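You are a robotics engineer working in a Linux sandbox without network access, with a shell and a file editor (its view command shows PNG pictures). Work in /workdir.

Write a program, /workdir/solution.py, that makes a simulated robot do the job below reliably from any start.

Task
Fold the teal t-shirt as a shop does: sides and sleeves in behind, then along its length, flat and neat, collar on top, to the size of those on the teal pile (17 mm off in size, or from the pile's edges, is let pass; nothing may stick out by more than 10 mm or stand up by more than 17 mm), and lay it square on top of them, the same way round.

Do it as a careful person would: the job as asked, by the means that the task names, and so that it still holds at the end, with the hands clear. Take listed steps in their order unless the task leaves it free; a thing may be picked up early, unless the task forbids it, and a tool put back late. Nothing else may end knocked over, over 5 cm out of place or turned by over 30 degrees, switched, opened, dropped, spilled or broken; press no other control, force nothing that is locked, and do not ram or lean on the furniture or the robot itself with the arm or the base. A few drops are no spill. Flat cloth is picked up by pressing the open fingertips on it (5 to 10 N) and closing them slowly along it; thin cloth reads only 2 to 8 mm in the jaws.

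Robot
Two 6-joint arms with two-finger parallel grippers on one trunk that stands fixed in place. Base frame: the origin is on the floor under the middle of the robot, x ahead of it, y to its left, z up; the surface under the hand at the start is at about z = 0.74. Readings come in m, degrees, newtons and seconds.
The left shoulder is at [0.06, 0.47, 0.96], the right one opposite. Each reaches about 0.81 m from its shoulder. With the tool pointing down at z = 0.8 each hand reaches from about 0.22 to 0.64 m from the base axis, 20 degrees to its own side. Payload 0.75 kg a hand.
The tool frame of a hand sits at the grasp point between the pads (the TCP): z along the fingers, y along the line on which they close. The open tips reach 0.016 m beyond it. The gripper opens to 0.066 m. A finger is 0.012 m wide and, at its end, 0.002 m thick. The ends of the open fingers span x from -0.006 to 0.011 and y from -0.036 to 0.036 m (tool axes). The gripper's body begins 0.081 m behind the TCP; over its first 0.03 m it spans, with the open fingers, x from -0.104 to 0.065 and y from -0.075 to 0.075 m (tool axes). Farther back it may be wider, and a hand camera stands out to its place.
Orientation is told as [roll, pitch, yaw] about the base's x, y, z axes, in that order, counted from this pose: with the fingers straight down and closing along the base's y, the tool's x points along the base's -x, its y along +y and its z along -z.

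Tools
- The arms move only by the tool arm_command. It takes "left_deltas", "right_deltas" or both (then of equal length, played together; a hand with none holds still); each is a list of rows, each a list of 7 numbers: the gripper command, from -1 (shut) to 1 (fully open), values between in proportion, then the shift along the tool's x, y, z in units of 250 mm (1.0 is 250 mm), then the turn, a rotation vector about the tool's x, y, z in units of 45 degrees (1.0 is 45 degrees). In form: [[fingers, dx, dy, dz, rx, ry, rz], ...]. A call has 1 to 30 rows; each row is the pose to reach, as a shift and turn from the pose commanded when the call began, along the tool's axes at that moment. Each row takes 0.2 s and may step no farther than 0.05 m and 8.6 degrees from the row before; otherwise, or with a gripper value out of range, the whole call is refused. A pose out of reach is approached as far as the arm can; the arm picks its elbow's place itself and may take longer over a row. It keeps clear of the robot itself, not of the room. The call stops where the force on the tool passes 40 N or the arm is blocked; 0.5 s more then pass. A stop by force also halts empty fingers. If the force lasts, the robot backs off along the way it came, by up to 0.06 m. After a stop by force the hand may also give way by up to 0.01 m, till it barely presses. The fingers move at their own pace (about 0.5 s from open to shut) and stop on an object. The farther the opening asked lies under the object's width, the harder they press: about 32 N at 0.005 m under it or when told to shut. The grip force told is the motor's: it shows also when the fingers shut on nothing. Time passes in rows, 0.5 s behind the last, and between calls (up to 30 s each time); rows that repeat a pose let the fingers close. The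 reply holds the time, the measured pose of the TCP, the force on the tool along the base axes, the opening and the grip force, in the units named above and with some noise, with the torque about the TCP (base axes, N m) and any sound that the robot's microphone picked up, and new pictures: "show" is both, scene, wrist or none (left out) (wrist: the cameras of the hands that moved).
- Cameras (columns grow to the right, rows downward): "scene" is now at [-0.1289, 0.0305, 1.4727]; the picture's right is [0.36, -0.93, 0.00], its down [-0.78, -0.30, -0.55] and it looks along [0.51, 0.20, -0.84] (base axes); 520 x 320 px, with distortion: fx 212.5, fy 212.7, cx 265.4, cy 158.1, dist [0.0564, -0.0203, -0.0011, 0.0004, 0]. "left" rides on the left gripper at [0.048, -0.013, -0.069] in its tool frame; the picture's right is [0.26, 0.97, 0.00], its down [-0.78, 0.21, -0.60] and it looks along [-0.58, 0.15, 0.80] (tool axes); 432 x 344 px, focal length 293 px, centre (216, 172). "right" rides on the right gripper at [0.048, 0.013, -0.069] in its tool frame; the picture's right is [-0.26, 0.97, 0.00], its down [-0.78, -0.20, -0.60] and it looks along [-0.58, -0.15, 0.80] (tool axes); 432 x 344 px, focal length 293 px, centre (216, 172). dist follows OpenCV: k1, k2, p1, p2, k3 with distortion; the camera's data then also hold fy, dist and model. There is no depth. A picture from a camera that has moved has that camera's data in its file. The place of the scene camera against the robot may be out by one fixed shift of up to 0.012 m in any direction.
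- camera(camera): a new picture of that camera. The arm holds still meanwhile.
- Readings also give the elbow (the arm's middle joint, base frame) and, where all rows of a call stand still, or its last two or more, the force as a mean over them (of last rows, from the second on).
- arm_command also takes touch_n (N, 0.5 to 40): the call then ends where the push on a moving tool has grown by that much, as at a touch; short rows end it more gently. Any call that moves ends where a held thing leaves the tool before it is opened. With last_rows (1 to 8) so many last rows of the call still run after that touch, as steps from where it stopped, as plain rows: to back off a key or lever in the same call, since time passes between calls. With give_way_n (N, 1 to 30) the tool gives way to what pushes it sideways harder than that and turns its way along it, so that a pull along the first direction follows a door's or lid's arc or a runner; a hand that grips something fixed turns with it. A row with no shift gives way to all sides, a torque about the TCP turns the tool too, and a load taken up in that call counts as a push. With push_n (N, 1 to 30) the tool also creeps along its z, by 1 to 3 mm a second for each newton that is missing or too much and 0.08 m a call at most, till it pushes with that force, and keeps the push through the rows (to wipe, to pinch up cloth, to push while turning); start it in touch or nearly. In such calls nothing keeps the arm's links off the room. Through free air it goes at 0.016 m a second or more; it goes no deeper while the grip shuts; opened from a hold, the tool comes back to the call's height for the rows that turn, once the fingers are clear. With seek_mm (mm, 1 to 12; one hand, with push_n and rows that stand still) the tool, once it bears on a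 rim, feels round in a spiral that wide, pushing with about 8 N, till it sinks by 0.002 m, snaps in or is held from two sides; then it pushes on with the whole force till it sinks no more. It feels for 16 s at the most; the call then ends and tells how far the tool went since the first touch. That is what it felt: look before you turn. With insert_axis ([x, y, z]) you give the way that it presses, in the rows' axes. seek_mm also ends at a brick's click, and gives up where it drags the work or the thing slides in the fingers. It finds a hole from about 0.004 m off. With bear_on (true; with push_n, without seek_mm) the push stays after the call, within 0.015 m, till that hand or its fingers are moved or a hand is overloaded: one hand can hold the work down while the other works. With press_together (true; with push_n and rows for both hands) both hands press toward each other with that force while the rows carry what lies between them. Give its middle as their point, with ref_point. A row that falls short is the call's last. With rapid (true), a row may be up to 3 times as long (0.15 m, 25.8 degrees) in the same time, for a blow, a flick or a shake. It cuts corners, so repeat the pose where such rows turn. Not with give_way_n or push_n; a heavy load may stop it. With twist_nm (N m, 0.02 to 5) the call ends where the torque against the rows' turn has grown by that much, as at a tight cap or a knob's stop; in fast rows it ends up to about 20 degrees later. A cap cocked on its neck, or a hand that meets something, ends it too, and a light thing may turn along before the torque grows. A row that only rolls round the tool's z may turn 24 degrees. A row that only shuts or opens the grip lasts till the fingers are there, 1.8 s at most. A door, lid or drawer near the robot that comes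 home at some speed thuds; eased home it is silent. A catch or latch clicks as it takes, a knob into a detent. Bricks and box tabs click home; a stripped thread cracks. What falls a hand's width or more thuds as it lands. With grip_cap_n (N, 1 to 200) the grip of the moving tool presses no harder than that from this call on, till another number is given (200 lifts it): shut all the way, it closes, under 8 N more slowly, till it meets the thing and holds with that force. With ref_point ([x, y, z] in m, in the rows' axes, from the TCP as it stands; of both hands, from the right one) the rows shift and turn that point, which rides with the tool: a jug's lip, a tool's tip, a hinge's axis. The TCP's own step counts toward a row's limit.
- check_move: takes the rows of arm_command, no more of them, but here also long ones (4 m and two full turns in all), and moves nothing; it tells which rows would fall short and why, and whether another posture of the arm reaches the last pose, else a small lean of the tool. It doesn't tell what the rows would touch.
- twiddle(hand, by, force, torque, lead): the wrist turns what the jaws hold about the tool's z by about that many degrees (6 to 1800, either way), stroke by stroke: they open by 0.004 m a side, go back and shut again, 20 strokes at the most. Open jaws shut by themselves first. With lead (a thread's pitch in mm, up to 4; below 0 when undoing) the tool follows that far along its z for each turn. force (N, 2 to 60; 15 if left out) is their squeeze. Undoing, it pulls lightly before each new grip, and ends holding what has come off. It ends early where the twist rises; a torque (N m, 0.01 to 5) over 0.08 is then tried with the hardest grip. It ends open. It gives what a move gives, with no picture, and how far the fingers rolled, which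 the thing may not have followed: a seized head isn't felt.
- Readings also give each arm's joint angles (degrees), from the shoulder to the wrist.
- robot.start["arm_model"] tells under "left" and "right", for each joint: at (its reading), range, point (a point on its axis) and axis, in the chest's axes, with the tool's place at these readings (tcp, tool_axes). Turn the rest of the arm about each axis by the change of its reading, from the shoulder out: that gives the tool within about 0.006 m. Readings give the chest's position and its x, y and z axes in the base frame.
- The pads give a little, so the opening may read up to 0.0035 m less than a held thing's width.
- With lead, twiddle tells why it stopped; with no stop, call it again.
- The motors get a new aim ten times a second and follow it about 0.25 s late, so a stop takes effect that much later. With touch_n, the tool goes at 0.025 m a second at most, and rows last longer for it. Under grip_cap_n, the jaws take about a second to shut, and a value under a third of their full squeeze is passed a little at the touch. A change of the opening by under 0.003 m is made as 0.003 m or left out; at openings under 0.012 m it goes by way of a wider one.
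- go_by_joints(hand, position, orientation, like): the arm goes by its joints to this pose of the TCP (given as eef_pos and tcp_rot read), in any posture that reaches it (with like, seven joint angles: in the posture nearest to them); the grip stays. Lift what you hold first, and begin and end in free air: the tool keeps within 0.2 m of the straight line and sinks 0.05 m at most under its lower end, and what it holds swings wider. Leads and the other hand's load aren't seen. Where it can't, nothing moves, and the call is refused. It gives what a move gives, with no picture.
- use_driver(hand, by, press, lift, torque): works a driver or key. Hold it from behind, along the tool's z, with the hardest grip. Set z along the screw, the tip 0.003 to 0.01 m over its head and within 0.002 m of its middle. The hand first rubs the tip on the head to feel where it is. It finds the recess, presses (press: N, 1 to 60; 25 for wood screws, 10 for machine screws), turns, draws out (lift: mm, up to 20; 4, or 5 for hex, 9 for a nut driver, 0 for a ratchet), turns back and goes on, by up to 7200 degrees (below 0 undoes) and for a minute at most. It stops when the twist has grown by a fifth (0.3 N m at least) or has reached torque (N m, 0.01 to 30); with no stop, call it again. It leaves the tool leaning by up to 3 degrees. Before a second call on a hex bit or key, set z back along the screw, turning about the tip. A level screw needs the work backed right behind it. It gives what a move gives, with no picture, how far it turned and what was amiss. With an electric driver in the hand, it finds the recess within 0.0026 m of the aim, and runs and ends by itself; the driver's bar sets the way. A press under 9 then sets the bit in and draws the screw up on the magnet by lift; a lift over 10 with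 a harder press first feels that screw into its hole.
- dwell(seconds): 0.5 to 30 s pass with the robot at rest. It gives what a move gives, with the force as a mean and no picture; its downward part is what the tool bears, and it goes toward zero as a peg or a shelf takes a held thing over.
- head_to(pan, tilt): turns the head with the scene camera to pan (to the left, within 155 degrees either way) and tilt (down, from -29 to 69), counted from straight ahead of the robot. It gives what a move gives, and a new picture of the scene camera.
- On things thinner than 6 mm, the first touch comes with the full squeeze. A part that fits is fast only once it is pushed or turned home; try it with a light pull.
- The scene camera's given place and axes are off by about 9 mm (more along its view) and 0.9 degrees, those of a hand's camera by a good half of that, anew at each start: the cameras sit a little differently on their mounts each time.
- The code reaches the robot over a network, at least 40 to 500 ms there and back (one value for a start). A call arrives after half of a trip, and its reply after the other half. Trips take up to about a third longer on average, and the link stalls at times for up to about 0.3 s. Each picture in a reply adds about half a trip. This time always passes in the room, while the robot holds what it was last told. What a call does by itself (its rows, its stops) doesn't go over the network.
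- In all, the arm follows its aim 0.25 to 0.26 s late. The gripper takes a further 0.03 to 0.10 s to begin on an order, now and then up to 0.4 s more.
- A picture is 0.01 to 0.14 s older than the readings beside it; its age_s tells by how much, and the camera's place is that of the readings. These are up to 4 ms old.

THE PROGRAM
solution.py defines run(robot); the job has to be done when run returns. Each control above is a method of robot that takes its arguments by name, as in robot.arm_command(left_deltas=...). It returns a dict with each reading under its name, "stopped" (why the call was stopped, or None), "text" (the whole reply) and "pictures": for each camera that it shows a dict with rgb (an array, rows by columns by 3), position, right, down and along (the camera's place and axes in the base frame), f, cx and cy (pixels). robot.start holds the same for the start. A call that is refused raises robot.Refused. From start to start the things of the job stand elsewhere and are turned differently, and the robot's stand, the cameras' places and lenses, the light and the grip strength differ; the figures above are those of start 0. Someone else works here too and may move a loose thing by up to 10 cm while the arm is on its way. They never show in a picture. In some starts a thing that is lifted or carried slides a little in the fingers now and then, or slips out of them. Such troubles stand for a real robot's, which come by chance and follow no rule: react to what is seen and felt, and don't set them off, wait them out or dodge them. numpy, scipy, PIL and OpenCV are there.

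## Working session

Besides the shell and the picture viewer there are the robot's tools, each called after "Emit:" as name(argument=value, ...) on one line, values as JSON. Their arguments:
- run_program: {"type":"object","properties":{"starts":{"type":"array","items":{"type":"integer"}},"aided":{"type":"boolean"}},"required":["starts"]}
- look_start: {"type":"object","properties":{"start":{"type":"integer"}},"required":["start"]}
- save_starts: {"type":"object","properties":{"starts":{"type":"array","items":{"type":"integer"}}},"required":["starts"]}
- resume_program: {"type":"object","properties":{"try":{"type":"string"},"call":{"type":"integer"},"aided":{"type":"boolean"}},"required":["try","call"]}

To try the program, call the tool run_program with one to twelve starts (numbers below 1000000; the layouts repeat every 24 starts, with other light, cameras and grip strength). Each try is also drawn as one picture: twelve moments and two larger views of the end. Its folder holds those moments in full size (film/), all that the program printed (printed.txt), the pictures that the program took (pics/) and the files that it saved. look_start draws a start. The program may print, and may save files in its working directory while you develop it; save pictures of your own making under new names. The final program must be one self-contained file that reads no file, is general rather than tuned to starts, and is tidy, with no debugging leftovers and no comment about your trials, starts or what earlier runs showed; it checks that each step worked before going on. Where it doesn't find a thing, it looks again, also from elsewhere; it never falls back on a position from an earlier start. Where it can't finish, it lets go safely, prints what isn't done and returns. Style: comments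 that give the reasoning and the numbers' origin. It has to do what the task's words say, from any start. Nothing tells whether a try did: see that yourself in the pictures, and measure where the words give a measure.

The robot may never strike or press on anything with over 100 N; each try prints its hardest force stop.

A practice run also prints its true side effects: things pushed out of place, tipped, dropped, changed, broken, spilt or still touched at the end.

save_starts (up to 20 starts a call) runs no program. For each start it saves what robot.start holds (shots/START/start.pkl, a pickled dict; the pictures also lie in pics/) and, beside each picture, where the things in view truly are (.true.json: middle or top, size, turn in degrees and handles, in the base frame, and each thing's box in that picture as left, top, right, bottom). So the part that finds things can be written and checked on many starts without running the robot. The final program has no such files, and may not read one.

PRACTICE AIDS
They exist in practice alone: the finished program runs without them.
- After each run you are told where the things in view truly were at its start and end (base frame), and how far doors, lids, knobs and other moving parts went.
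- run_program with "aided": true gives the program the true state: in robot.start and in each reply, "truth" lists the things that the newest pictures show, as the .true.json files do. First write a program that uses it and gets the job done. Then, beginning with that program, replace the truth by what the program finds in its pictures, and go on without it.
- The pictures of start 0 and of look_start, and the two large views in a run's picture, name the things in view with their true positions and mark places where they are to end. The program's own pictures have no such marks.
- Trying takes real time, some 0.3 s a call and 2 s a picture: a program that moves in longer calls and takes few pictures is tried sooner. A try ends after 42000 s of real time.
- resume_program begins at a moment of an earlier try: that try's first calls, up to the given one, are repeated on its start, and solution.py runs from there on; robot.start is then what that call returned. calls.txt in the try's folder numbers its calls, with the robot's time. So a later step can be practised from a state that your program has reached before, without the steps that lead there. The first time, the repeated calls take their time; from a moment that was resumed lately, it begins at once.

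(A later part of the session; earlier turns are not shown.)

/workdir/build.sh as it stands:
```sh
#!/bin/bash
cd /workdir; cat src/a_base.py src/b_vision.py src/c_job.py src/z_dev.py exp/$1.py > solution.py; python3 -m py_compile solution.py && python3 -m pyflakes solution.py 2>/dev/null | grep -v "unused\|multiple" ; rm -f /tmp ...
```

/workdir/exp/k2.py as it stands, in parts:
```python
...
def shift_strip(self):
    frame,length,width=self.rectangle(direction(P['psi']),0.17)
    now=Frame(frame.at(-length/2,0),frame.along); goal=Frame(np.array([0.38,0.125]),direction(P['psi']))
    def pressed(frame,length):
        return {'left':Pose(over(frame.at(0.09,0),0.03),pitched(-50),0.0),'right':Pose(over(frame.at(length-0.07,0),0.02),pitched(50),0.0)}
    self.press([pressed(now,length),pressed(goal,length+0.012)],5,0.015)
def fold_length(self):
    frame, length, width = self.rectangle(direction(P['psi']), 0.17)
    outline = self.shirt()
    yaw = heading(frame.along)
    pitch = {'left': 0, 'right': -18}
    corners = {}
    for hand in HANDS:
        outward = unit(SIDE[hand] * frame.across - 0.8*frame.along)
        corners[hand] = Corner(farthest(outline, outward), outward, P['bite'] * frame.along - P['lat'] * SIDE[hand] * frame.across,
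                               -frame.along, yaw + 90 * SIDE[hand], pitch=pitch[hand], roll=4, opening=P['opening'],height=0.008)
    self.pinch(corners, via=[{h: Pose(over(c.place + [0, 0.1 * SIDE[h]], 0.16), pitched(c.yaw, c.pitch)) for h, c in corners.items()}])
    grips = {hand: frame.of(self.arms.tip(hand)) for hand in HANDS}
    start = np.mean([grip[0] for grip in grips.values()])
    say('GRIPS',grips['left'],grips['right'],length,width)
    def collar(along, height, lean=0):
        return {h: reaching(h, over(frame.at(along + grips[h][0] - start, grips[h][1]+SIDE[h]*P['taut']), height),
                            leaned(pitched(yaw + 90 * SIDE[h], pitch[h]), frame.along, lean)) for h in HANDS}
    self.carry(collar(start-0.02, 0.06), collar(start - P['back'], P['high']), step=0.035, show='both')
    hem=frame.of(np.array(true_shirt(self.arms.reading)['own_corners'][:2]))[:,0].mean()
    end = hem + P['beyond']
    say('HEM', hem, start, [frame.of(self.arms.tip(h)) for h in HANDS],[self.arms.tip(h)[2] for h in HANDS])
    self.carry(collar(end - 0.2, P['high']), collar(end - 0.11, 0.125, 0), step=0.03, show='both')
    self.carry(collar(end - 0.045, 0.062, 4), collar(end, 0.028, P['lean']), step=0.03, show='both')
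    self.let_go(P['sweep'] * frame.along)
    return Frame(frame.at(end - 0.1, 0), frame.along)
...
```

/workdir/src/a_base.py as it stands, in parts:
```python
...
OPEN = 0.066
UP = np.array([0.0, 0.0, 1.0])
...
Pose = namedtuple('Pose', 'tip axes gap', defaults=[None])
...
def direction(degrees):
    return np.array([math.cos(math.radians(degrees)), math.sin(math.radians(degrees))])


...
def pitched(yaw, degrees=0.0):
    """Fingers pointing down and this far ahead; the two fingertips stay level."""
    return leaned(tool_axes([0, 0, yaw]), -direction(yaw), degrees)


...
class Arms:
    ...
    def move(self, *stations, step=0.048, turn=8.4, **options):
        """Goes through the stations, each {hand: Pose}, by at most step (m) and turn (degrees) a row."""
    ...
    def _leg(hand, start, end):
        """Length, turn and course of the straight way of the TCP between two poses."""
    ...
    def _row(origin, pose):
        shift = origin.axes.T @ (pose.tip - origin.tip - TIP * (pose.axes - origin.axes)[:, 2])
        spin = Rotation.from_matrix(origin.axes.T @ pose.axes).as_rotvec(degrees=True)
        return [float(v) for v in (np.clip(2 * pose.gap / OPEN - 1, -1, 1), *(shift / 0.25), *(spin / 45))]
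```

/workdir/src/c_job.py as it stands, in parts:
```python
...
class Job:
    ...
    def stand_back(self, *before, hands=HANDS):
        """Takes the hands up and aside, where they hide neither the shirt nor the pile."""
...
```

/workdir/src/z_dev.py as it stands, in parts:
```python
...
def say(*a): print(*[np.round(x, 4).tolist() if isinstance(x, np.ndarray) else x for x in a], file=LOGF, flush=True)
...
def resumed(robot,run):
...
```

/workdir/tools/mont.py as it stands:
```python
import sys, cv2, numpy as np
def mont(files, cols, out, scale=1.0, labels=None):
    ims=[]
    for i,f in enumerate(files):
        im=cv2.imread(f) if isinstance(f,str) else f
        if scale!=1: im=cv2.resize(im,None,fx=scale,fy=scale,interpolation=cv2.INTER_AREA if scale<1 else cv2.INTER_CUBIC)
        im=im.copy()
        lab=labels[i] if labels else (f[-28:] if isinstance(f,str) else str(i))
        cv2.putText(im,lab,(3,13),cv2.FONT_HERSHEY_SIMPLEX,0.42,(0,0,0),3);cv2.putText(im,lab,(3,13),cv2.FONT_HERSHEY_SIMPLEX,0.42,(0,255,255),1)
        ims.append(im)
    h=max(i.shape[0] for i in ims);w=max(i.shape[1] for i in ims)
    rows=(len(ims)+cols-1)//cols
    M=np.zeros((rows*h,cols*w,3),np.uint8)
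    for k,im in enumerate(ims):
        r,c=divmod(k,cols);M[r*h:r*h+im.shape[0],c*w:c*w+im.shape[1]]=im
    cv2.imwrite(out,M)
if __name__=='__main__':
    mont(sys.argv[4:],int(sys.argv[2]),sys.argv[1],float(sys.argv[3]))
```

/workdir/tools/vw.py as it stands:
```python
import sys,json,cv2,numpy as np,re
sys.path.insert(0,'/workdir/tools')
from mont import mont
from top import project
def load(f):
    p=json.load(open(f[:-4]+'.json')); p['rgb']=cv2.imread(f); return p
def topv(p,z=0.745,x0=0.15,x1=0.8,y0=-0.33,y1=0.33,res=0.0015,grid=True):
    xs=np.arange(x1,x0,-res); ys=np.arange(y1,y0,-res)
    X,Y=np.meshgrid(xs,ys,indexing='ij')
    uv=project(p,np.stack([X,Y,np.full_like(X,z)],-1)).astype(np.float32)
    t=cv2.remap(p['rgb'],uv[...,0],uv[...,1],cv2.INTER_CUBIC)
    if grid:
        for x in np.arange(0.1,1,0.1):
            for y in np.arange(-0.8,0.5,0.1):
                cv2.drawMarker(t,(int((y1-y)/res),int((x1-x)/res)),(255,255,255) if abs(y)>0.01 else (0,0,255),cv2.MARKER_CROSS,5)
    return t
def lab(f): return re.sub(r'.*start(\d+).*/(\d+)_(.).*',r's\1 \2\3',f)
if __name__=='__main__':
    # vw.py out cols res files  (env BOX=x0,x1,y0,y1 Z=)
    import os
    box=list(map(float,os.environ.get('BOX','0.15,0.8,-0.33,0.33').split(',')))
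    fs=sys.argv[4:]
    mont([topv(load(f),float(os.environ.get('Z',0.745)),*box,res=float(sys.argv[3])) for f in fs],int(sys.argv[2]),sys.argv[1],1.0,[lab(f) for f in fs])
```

```bash
cd /workdir; BOX=0.2,0.6,-0.33,0.26 python3 tools/seq.py v/a.png 5 1.3 'top:shift_strip.press.stand:0,l:pinch!:-1,r:pinch!:-1,l:carry:0,r:carry:0,l:carry:1,r:carry:1,top:carry:1,top:let_go:-1,r:look_down:-1' 047 048; grep -h "GRIPS\|HEM\|TROUBLE\|reach\|stopped" runs/04[78]*/log.txt | cut -c1-220
```

```text
[8] job.fold_length.pinch both t=123.1 real=80  ["right hand out of reach, approached as far as the arm can: row 1 (row 1: the arm would meet the robot's body; short by 0.004 m and 0.0 degrees)"]
[13] job.fold_length.pinch right t=130.9 real=150  ["right hand out of reach, approached as far as the arm can: row 1 (row 1: the arm would meet the robot's body; short by 0.005 m and 0.0 degrees)"]
[14] job.fold_length.pinch! right t=131.7 real=158  ["right hand out of reach, approached as far as the arm can: row 1 (row 1: the arm would meet the robot's body; short by 0.008 m and 1.0 degrees)"]
[23] job.fold_length.pinch right t=143.6 real=283  ["right hand out of reach, approached as far as the arm can: row 1 (row 1: the arm would meet the robot's body; short by 0.007 m and 0.0 degrees)"]
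[24] job.fold_length.pinch! right t=144.5 real=291  ["right hand out of reach, approached as far as the arm can: row 1 (row 1: the arm would meet the robot's body; short by 0.009 m and 1.0 degrees)"]
TROUBLE the cloth does not come into the fingers
[8] job.fold_length.pinch both t=121.0 real=69  ["right hand out of reach, approached as far as the arm can: row 1 (row 1: the arm would meet the robot's body; short by 0.007 m and 0.0 degrees)"]
[13] job.fold_length.pinch both t=128.4 real=145  ["right hand out of reach, approached as far as the arm can: row 1 (row 1: the arm would meet the robot's body; short by 0.005 m and 0.0 degrees)"]
[19] job.fold_length.pinch! right t=136.2 real=222  ["right hand out of reach, approached as far as the arm can: row 2 (row 2: the arm would meet the robot's body; short by 0.0 m and 0.0 degrees)"]
[23] job.fold_length.pinch right t=140.2 real=261  ["right hand out of reach, approached as far as the arm can: row 1 (row 1: the arm would meet the robot's body; short by 0.006 m and 0.0 degrees)"]
[24] job.fold_length.pinch! right t=141.0 real=269  ["right hand out of reach, approached as far as the arm can: row 1 (row 1: the arm would meet the robot's body; short by 0.009 m and 0.0 degrees)"]
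TROUBLE the cloth does not come into the fingers
```

View /workdir/v/a.png

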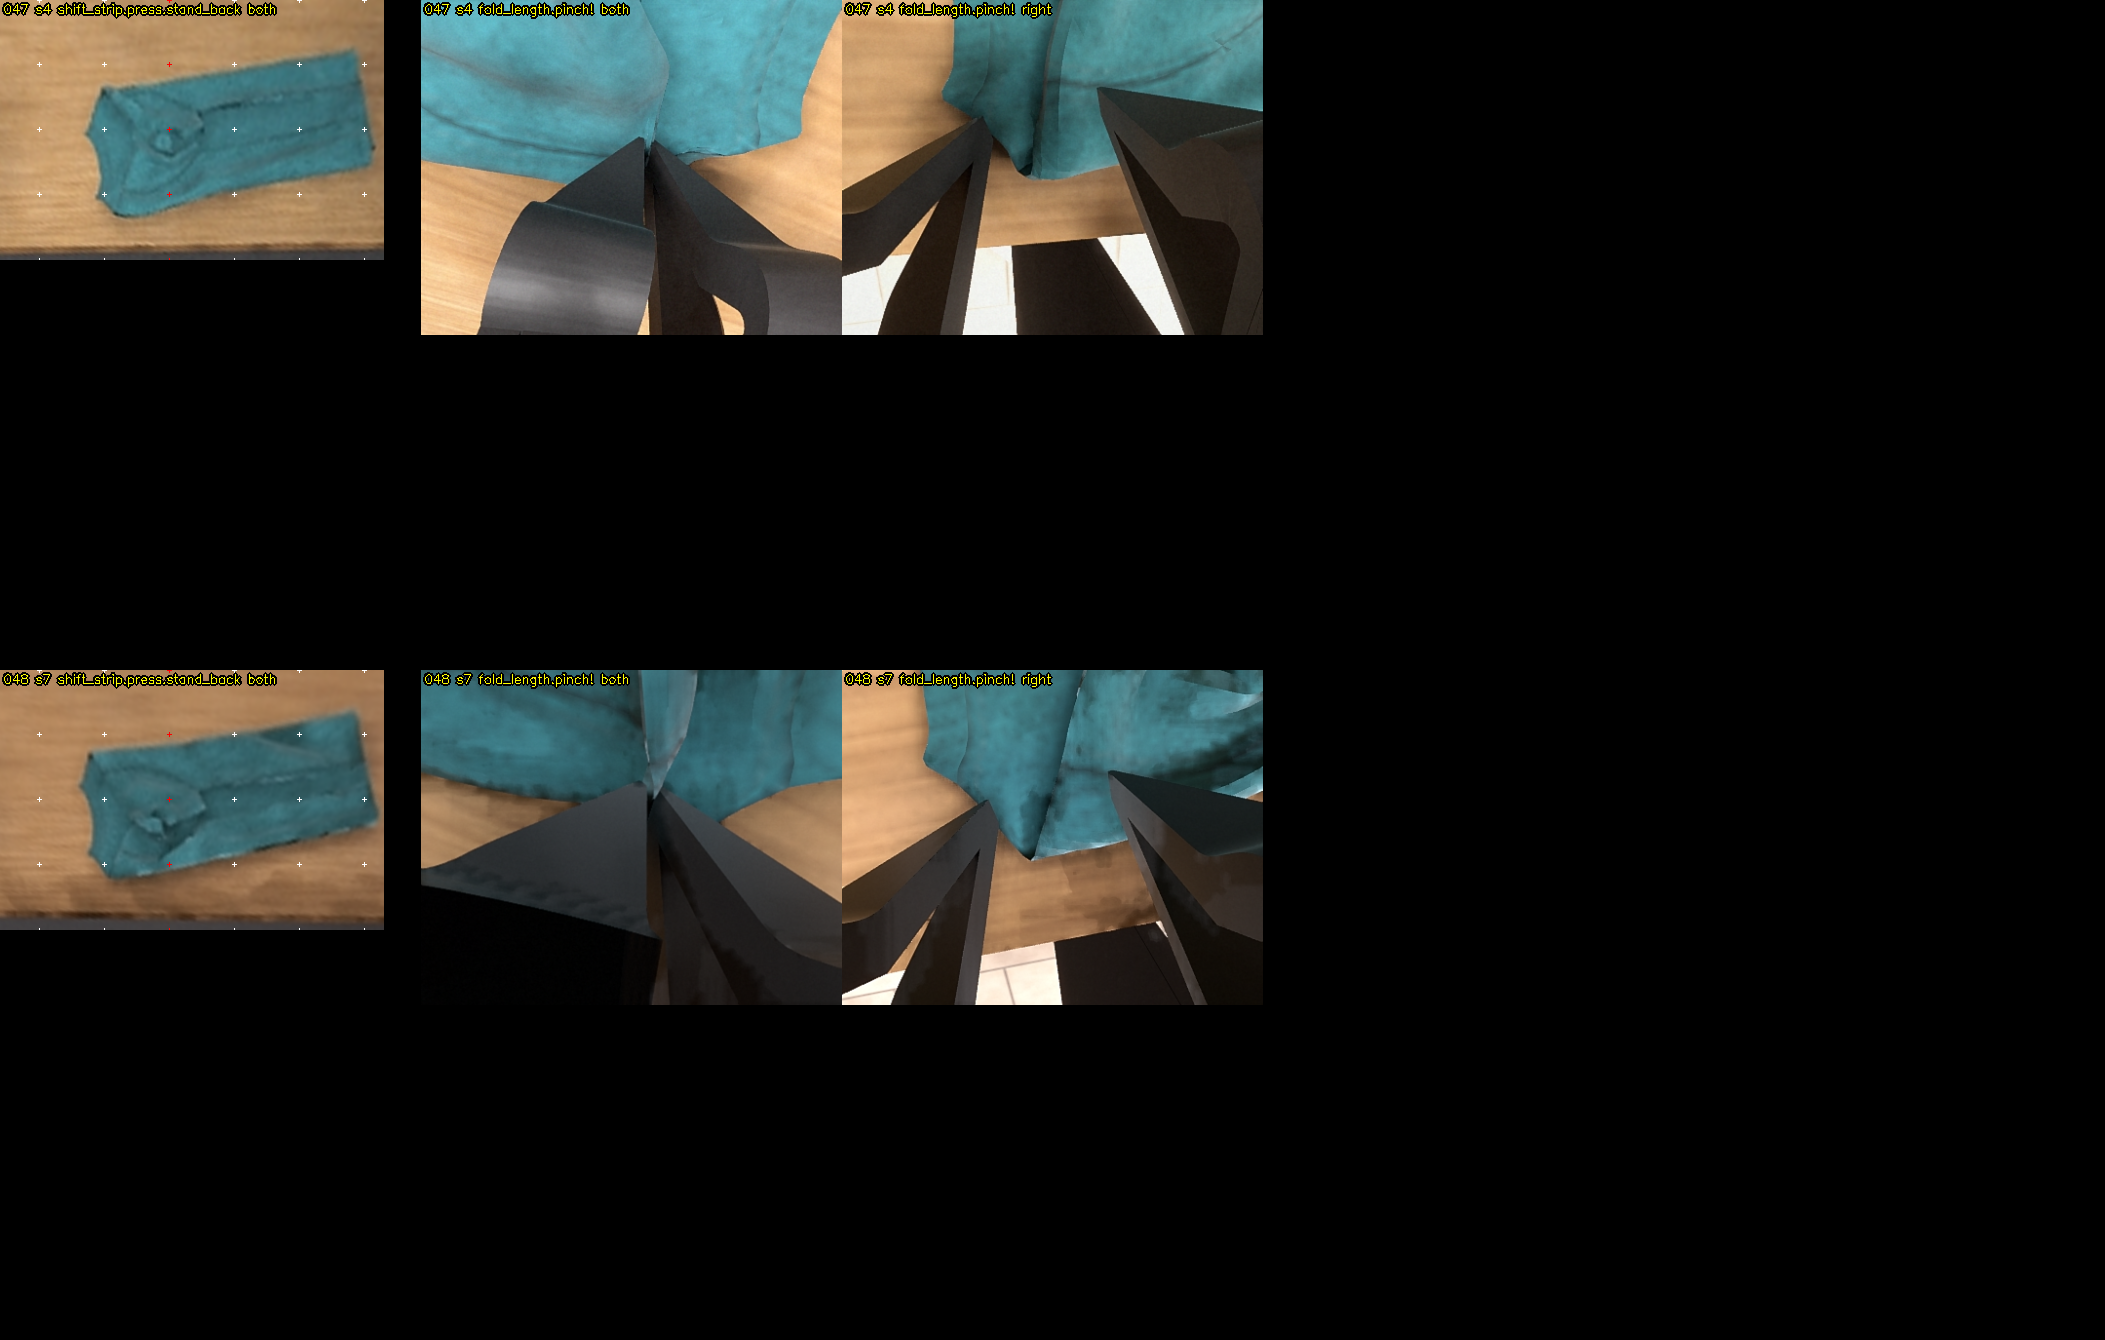

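```bash
cd /workdir && grep -A2 "^\[8\]\|^\[9\]" runs/047_start4/log.txt | cut -c1-200; cat > exp/m1.py <<'E'
def job(robot):
    j,s,t=resumed(robot,'04[4-9]'); j.stand_back(); a=j.arms
    for yaw,pitch in ((-168,-18),(-168,-9),(-168,0),(12,0),(12,10),(12,18),(55,10),(55,20),(55,30),(-125,-10),(-125,-20)):
        for y in (0.1,0.0):
            line=[]
            for x in (0.24,0.27,0.30,0.33,0.36):
                p=Pose(np.array([x,y,0.735]),pitched(yaw,pitch),OPEN)
                hi=p._replace(tip=p.tip+0.1*UP)
                _,_,at=a._leg('right',a.aim['right'],hi)
                rows=[a._row(a.aim['right'],q) for q in (at(0.33),at(0.66),hi,p)]
                r=robot.r.check_move(right_deltas=rows); tx=r['text']
                import re
                m=re.findall(r"row 4[^;]*; short by ([0-9.]+)",tx)
                line.append(('B' if 'body' in tx else 'R' if m else 'ok')+(m[0] if m else ''))
            say(yaw,pitch,y,line)
    say(tx)
E
./build.sh m1
```

```text
[8] job.fold_length.pinch both t=123.1 real=80  ["right hand out of reach, approached as far as the arm can: row 1 (row 1: the arm would meet the robot's body; short by 0.004 m and 0.0 degrees)"]
     left tip [0.4518, 0.0978, 0.7559] [-4.1, -0.1, 10.3] err [9, 5, -2] F [0.9, -1.0, 0.4] gap 0.04  
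     right tip [0.2827, 0.0916, 0.7626] [4.8, 18.1, -168.0] err [3, -5, 3] F [-1.1, -3.2, 5.7] gap 0.04  
--
[9] job.fold_length.pinch! both t=126.4 real=109  
     left tip [0.4426, 0.0903, 0.7444] [-4.3, -0.1, 10.2] err [0, -3, -13] F [0.4, 1.4, 5.2] gap 0.0023  
     right tip [0.2831, 0.0941, 0.7616] [4.8, 17.9, -168.7] err [3, -2, 2] F [1.3, -2.0, 7.5] gap 0.0  
```

Emit:
resume_program(try="044_start4", call=35, aided=true)

```text
start 4: the program ran to its end; ended at 116 s after 111 calls; force stops 0; side effects: none; picture: runs/049_start4/film.png
truly, at the start (base frame, m): teal t-shirt middle [0.535, -0.14, 0.768], its own corners (two of the hem, then the upper outer ends) [[0.474, -0.116, 0.742], [0.494, -0.206, 0.742], [0.521, -0.236, 0.741], [0.499, -0.054, 0.741]], the middle of its top edge [0.632, -0.17, 0.742], 20% lying open; folded teal t-shirt middle [0.541, -0.53, 0.792], turned -78.0 degrees
truly, at the end (base frame, m): teal t-shirt middle [0.361, -0.066, 0.748], its own corners (two of the hem, then the upper outer ends) [[0.441, -0.279, 0.754], [0.388, -0.277, 0.753], [0.376, 0.063, 0.753], [0.356, 0.019, 0.76]], the middle of its top edge [0.312, 0.122, 0.742], 52% lying open; folded teal t-shirt middle [0.541, -0.53, 0.792], turned -78.0 degrees; folded teal t-shirt middle [0.547, -0.531, 0.771], turned -77.0 degrees
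```

```bash
cd /workdir; cat runs/049*/log.txt | tail -26 | cut -c1-400
```

```text
     left tip [0.2987, 0.4499, 1.1112] [-0.7, -24.2, -19.8] err [-1, 0, -9] F [1.4, -1.3, -1.3] gap 0.0661  
     right tip [0.2963, -0.4502, 1.1091] [0.7, -24.2, 19.4] err [-4, 0, -11] F [-0.7, 0.3, -1.6] gap 0.0661  
     shirt [[0.441, -0.279, 0.754], [0.388, -0.277, 0.753], [0.376, 0.063, 0.753], [0.356, 0.019, 0.76]] [0.312, 0.122, 0.742] 0.777
-168 -18 0.1 ['B0.03', 'B0.029', 'B0.029', 'ok', 'ok']
-168 -18 0.0 ['B0.031', 'B0.03', 'B0.03', 'ok', 'ok']
-168 -9 0.1 ['B0.009', 'B0.009', 'R0.012', 'ok', 'ok']
-168 -9 0.0 ['B0.01', 'B0.009', 'ok', 'ok', 'ok']
-168 0 0.1 ['ok', 'ok', 'ok', 'ok', 'ok']
-168 0 0.0 ['ok', 'ok', 'ok', 'ok', 'ok']
12 0 0.1 ['B0.008', 'ok', 'ok', 'ok', 'ok']
12 0 0.0 ['ok', 'ok', 'ok', 'ok', 'ok']
12 10 0.1 ['B0.026', 'ok', 'R0.011', 'ok', 'ok']
12 10 0.0 ['B0.028', 'ok', 'ok', 'ok', 'ok']
12 18 0.1 ['B0.038', 'ok', 'ok', 'ok', 'ok']
12 18 0.0 ['B0.039', 'ok', 'ok', 'ok', 'ok']
55 10 0.1 ['B0.049', 'ok', 'ok', 'ok', 'ok']
55 10 0.0 ['B0.049', 'ok', 'ok', 'ok', 'ok']
55 20 0.1 ['B0.06', 'ok', 'ok', 'ok', 'ok']
55 20 0.0 ['B0.061', 'ok', 'ok', 'ok', 'ok']
55 30 0.1 ['B0.071', 'B0.027', 'ok', 'ok', 'ok']
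55 30 0.0 ['B0.072', 'B0.025', 'ok', 'ok', 'ok']
-125 -10 0.1 ['ok', 'ok', 'ok', 'ok', 'ok']
-125 -10 0.0 ['ok', 'ok', 'ok', 'ok', 'ok']
-125 -20 0.1 ['ok', 'ok', 'ok', 'ok', 'ok']
-125 -20 0.0 ['ok', 'ok', 'ok', 'ok', 'ok']
right hand would fall short: row 3, 4 (row 3: joint 6 at its end (1 is at the shoulder); short by 0.006 m and 8.0 degrees; another posture of the arm reaches the last pose)
```

```bash
cd /workdir && cat > exp/m1.py <<'E'
import re
def job(robot):
    j,s,t=resumed(robot,'04[4-9]'); j.stand_back(); a=j.arms
    a.move({'left':Pose(np.array([0.45,0.2,0.9]),pitched(10,0),OPEN),'right':Pose(np.array([0.3,-0.05,0.9]),pitched(10,20),OPEN)})
    for ry,rp in ((10,10),(10,20),(10,30),(30,20),(45,20)):
      for ly,lp in ((10,-10),(10,0),(10,10),(-10,0),(-25,10)):
            line=[]
            for sp in (0.11,0.125,0.14,0.155,0.17):
                R=Pose(np.array([0.31,0.05,0.76]),pitched(ry,rp),0.0); Lf=Pose(R.tip+sp*np.append(direction(10),0),pitched(ly,lp),0.0)
                r=robot.r.check_move(right_deltas=[a._row(a.aim['right'],R)],left_deltas=[a._row(a.aim['left'],Lf)]); tx=r['text']
                line.append('ok' if 'short' not in tx else re.findall(r'row 1: ([^;]*);',tx)[0][-12:]+max(re.findall(r'short by ([0-9.]+)',tx)))
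            say(ry,rp,ly,lp,line)
    say(tx)
E
./build.sh m1
```

```text
(no output)
```

Emit:
resume_program(try="044_start4", call=35, aided=true)

```text
start 4: the program ran to its end; ended at 120 s after 127 calls; force stops 0; side effects: none; picture: runs/050_start4/film.png
truly, at the start (base frame, m): teal t-shirt middle [0.535, -0.14, 0.768], its own corners (two of the hem, then the upper outer ends) [[0.474, -0.116, 0.742], [0.494, -0.206, 0.742], [0.521, -0.236, 0.741], [0.499, -0.054, 0.741]], the middle of its top edge [0.632, -0.17, 0.742], 20% lying open; folded teal t-shirt middle [0.541, -0.53, 0.792], turned -78.0 degrees
truly, at the end (base frame, m): teal t-shirt middle [0.361, -0.066, 0.748], its own corners (two of the hem, then the upper outer ends) [[0.441, -0.279, 0.754], [0.388, -0.277, 0.753], [0.376, 0.063, 0.753], [0.356, 0.019, 0.76]], the middle of its top edge [0.312, 0.122, 0.742], 52% lying open
```

```bash
cd /workdir; cat runs/050*/log.txt | tail -27 | cut -c1-400
```

```text
     shirt [[0.441, -0.279, 0.754], [0.388, -0.277, 0.753], [0.376, 0.063, 0.753], [0.356, 0.019, 0.76]] [0.312, 0.122, 0.742] 0.777
10 10 10 -10 ['ok', 'ok', 'ok', 'ok', 'ok']
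10 10 10 0 ['he other arm0.009', 'ok', 'ok', 'ok', 'ok']
10 10 10 10 ['he other arm0.042', 'he other arm0.03', 'he other arm0.004', 'ok', 'ok']
10 10 -10 0 ['he other arm0.009', 'ok', 'ok', 'ok', 'ok']
10 10 -25 10 ['he other arm0.031', 'he other arm0.017', 'ok', 'ok', 'ok']
10 20 10 -10 ['ok', 'ok', 'ok', 'ok', 'ok']
10 20 10 0 ['ok', 'ok', 'ok', 'ok', 'ok']
10 20 10 10 ['he other arm0.02', 'ok', 'ok', 'ok', 'ok']
10 20 -10 0 ['ok', 'ok', 'ok', 'ok', 'ok']
10 20 -25 10 ['he other arm0.011', 'ok', 'ok', 'ok', 'ok']
10 30 10 -10 ['ok', 'ok', 'ok', 'ok', 'ok']
10 30 10 0 ['ok', 'ok', 'ok', 'ok', 'ok']
10 30 10 10 ['ok', 'ok', 'ok', 'ok', 'ok']
10 30 -10 0 ['ok', 'ok', 'ok', 'ok', 'ok']
10 30 -25 10 ['ok', 'ok', 'ok', 'ok', 'ok']
30 20 10 -10 ['ok', 'ok', 'ok', 'ok', 'ok']
30 20 10 0 ['ok', 'ok', 'ok', 'ok', 'ok']
30 20 10 10 ['he other arm0.022', 'ok', 'ok', 'ok', 'ok']
30 20 -10 0 ['ok', 'ok', 'ok', 'ok', 'ok']
30 20 -25 10 ['ok', 'ok', 'ok', 'ok', 'ok']
45 20 10 -10 ['ok', 'ok', 'ok', 'ok', 'ok']
45 20 10 0 ['ok', 'ok', 'ok', 'ok', 'ok']
45 20 10 10 ['he other arm0.012', 'ok', 'ok', 'ok', 'ok']
45 20 -10 0 ['ok', 'ok', 'ok', 'ok', 'ok']
45 20 -25 10 ['he other arm0.011', 'ok', 'ok', 'ok', 'ok']
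every row is in reach
```

```bash
cd /workdir && sed -i "s/pitch = {'left': 0, 'right': -18}/pitch = {'left': 2, 'right': 20}/; s/yaw + 90 \* SIDE\[hand\], pitch=/yaw + 90, pitch=/; s/pitched(yaw + 90 \* SIDE\[h\], pitch\[h\])/pitched(yaw + 90, pitch[h])/; s/np.array(\[0.38,0.125\])/np.array([0.385,0.125])/" exp/k2.py && ./build.sh k2
```

```text
(no output)
```

Emit:
resume_program(try="044_start4", call=35, aided=true)

```text
start 4: the program ran to its end; ended at 153 s after 19 calls; force stops 0; side effects: none; picture: runs/051_start4/film.png
truly, at the start (base frame, m): teal t-shirt middle [0.535, -0.14, 0.768], its own corners (two of the hem, then the upper outer ends) [[0.474, -0.116, 0.742], [0.494, -0.206, 0.742], [0.521, -0.236, 0.741], [0.499, -0.054, 0.741]], the middle of its top edge [0.632, -0.17, 0.742], 20% lying open; folded teal t-shirt middle [0.541, -0.53, 0.792], turned -78.0 degrees
truly, at the end (base frame, m): teal t-shirt middle [0.409, -0.047, 0.754], its own corners (two of the hem, then the upper outer ends) [[0.464, -0.122, 0.749], [0.412, -0.119, 0.753], [0.415, -0.005, 0.752], [0.448, -0.102, 0.745]], the middle of its top edge [0.38, -0.115, 0.772], 27% lying open; folded teal t-shirt middle [0.541, -0.53, 0.792], turned -78.0 degrees; folded teal t-shirt middle [0.547, -0.531, 0.771], turned -77.0 degrees
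```

Emit:
resume_program(try="044_start7", call=35, aided=true)

```text
start 7: the program ran to its end; ended at 151 s after 19 calls; force stops 0; side effects: none; picture: runs/052_start7/film.png
truly, at the start (base frame, m): teal t-shirt middle [0.464, -0.069, 0.768], its own corners (two of the hem, then the upper outer ends) [[0.412, -0.03, 0.742], [0.407, -0.121, 0.742], [0.425, -0.158, 0.741], [0.454, 0.023, 0.741]], the middle of its top edge [0.549, -0.125, 0.742], 20% lying open; folded teal t-shirt middle [0.427, -0.647, 0.792], turned -112.0 degrees; folded teal t-shirt middle [0.426, -0.655, 0.771], turned -110.0 degrees; folded teal t-shirt middle [0.433, -0.649, 0.75], turned -113.0 degrees
truly, at the end (base frame, m): teal t-shirt middle [0.409, -0.058, 0.754], its own corners (two of the hem, then the upper outer ends) [[0.423, -0.136, 0.75], [0.391, -0.141, 0.749], [0.321, -0.076, 0.754], [0.476, -0.097, 0.749]], the middle of its top edge [0.416, -0.165, 0.742], 27% lying open; folded teal t-shirt middle [0.427, -0.647, 0.792], turned -112.0 degrees; folded teal t-shirt middle [0.426, -0.655, 0.771], turned -110.0 degrees
```

```bash
cd /workdir; BOX=0.2,0.6,-0.26,0.3 python3 tools/seq.py v/a.png 5 1.2 'l:pinch!:-1,r:pinch!:-1,l:carry:0,r:carry:0,top:carry:0,l:carry:1,r:carry:1,top:carry:1,top:let_go:-1,r:look_down:-1' 051 052; grep -h "GRIPS\|HEM\|TROUBLE\|reach\|stopped" runs/05[12]*/log.txt | cut -c1-220
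```

```text
[8] job.fold_length.pinch! both t=127.7 real=142  ['right hand out of reach, approached as far as the arm can: row 7 (row 7: joint 2 at its end (1 is at the shoulder); short by 0.0 m and 0.0 degrees)']
GRIPS [-0.1822, 0.0761] [-0.214, -0.0675] 0.44361984599799387 0.19004725577757292
HEM 0.009409934703137657 -0.19812490918452175 [array([-0.27341175,  0.07625367]), array([-0.29868002, -0.06910955])] [np.float64(0.9358060918225961), np.float64(0.9127733301351458)]
[12] job.fold_length.let_go.stand_back both t=136.3 real=241  ['left hand out of reach, approached as far as the arm can: row 2 (row 2: joint 2 at its end (1 is at the shoulder); short by 0.006 m and 1.0 degrees)']
GRIPS [-0.1751, 0.0736] [-0.1982, -0.0719] 0.44298333163225867 0.18322711801407116
HEM 0.00885341379978963 -0.18663311811072736 [array([-0.26505555,  0.07263587]), array([-0.28227595, -0.07350686])] [np.float64(0.9396086011674919), np.float64(0.9231736511473235)]
[12] job.fold_length.let_go.stand_back both t=134.8 real=245  ['left hand out of reach, approached as far as the arm can: row 3 (row 3: joint 2 at its end (1 is at the shoulder); short by 0.01 m and 3.0 degrees)']
```

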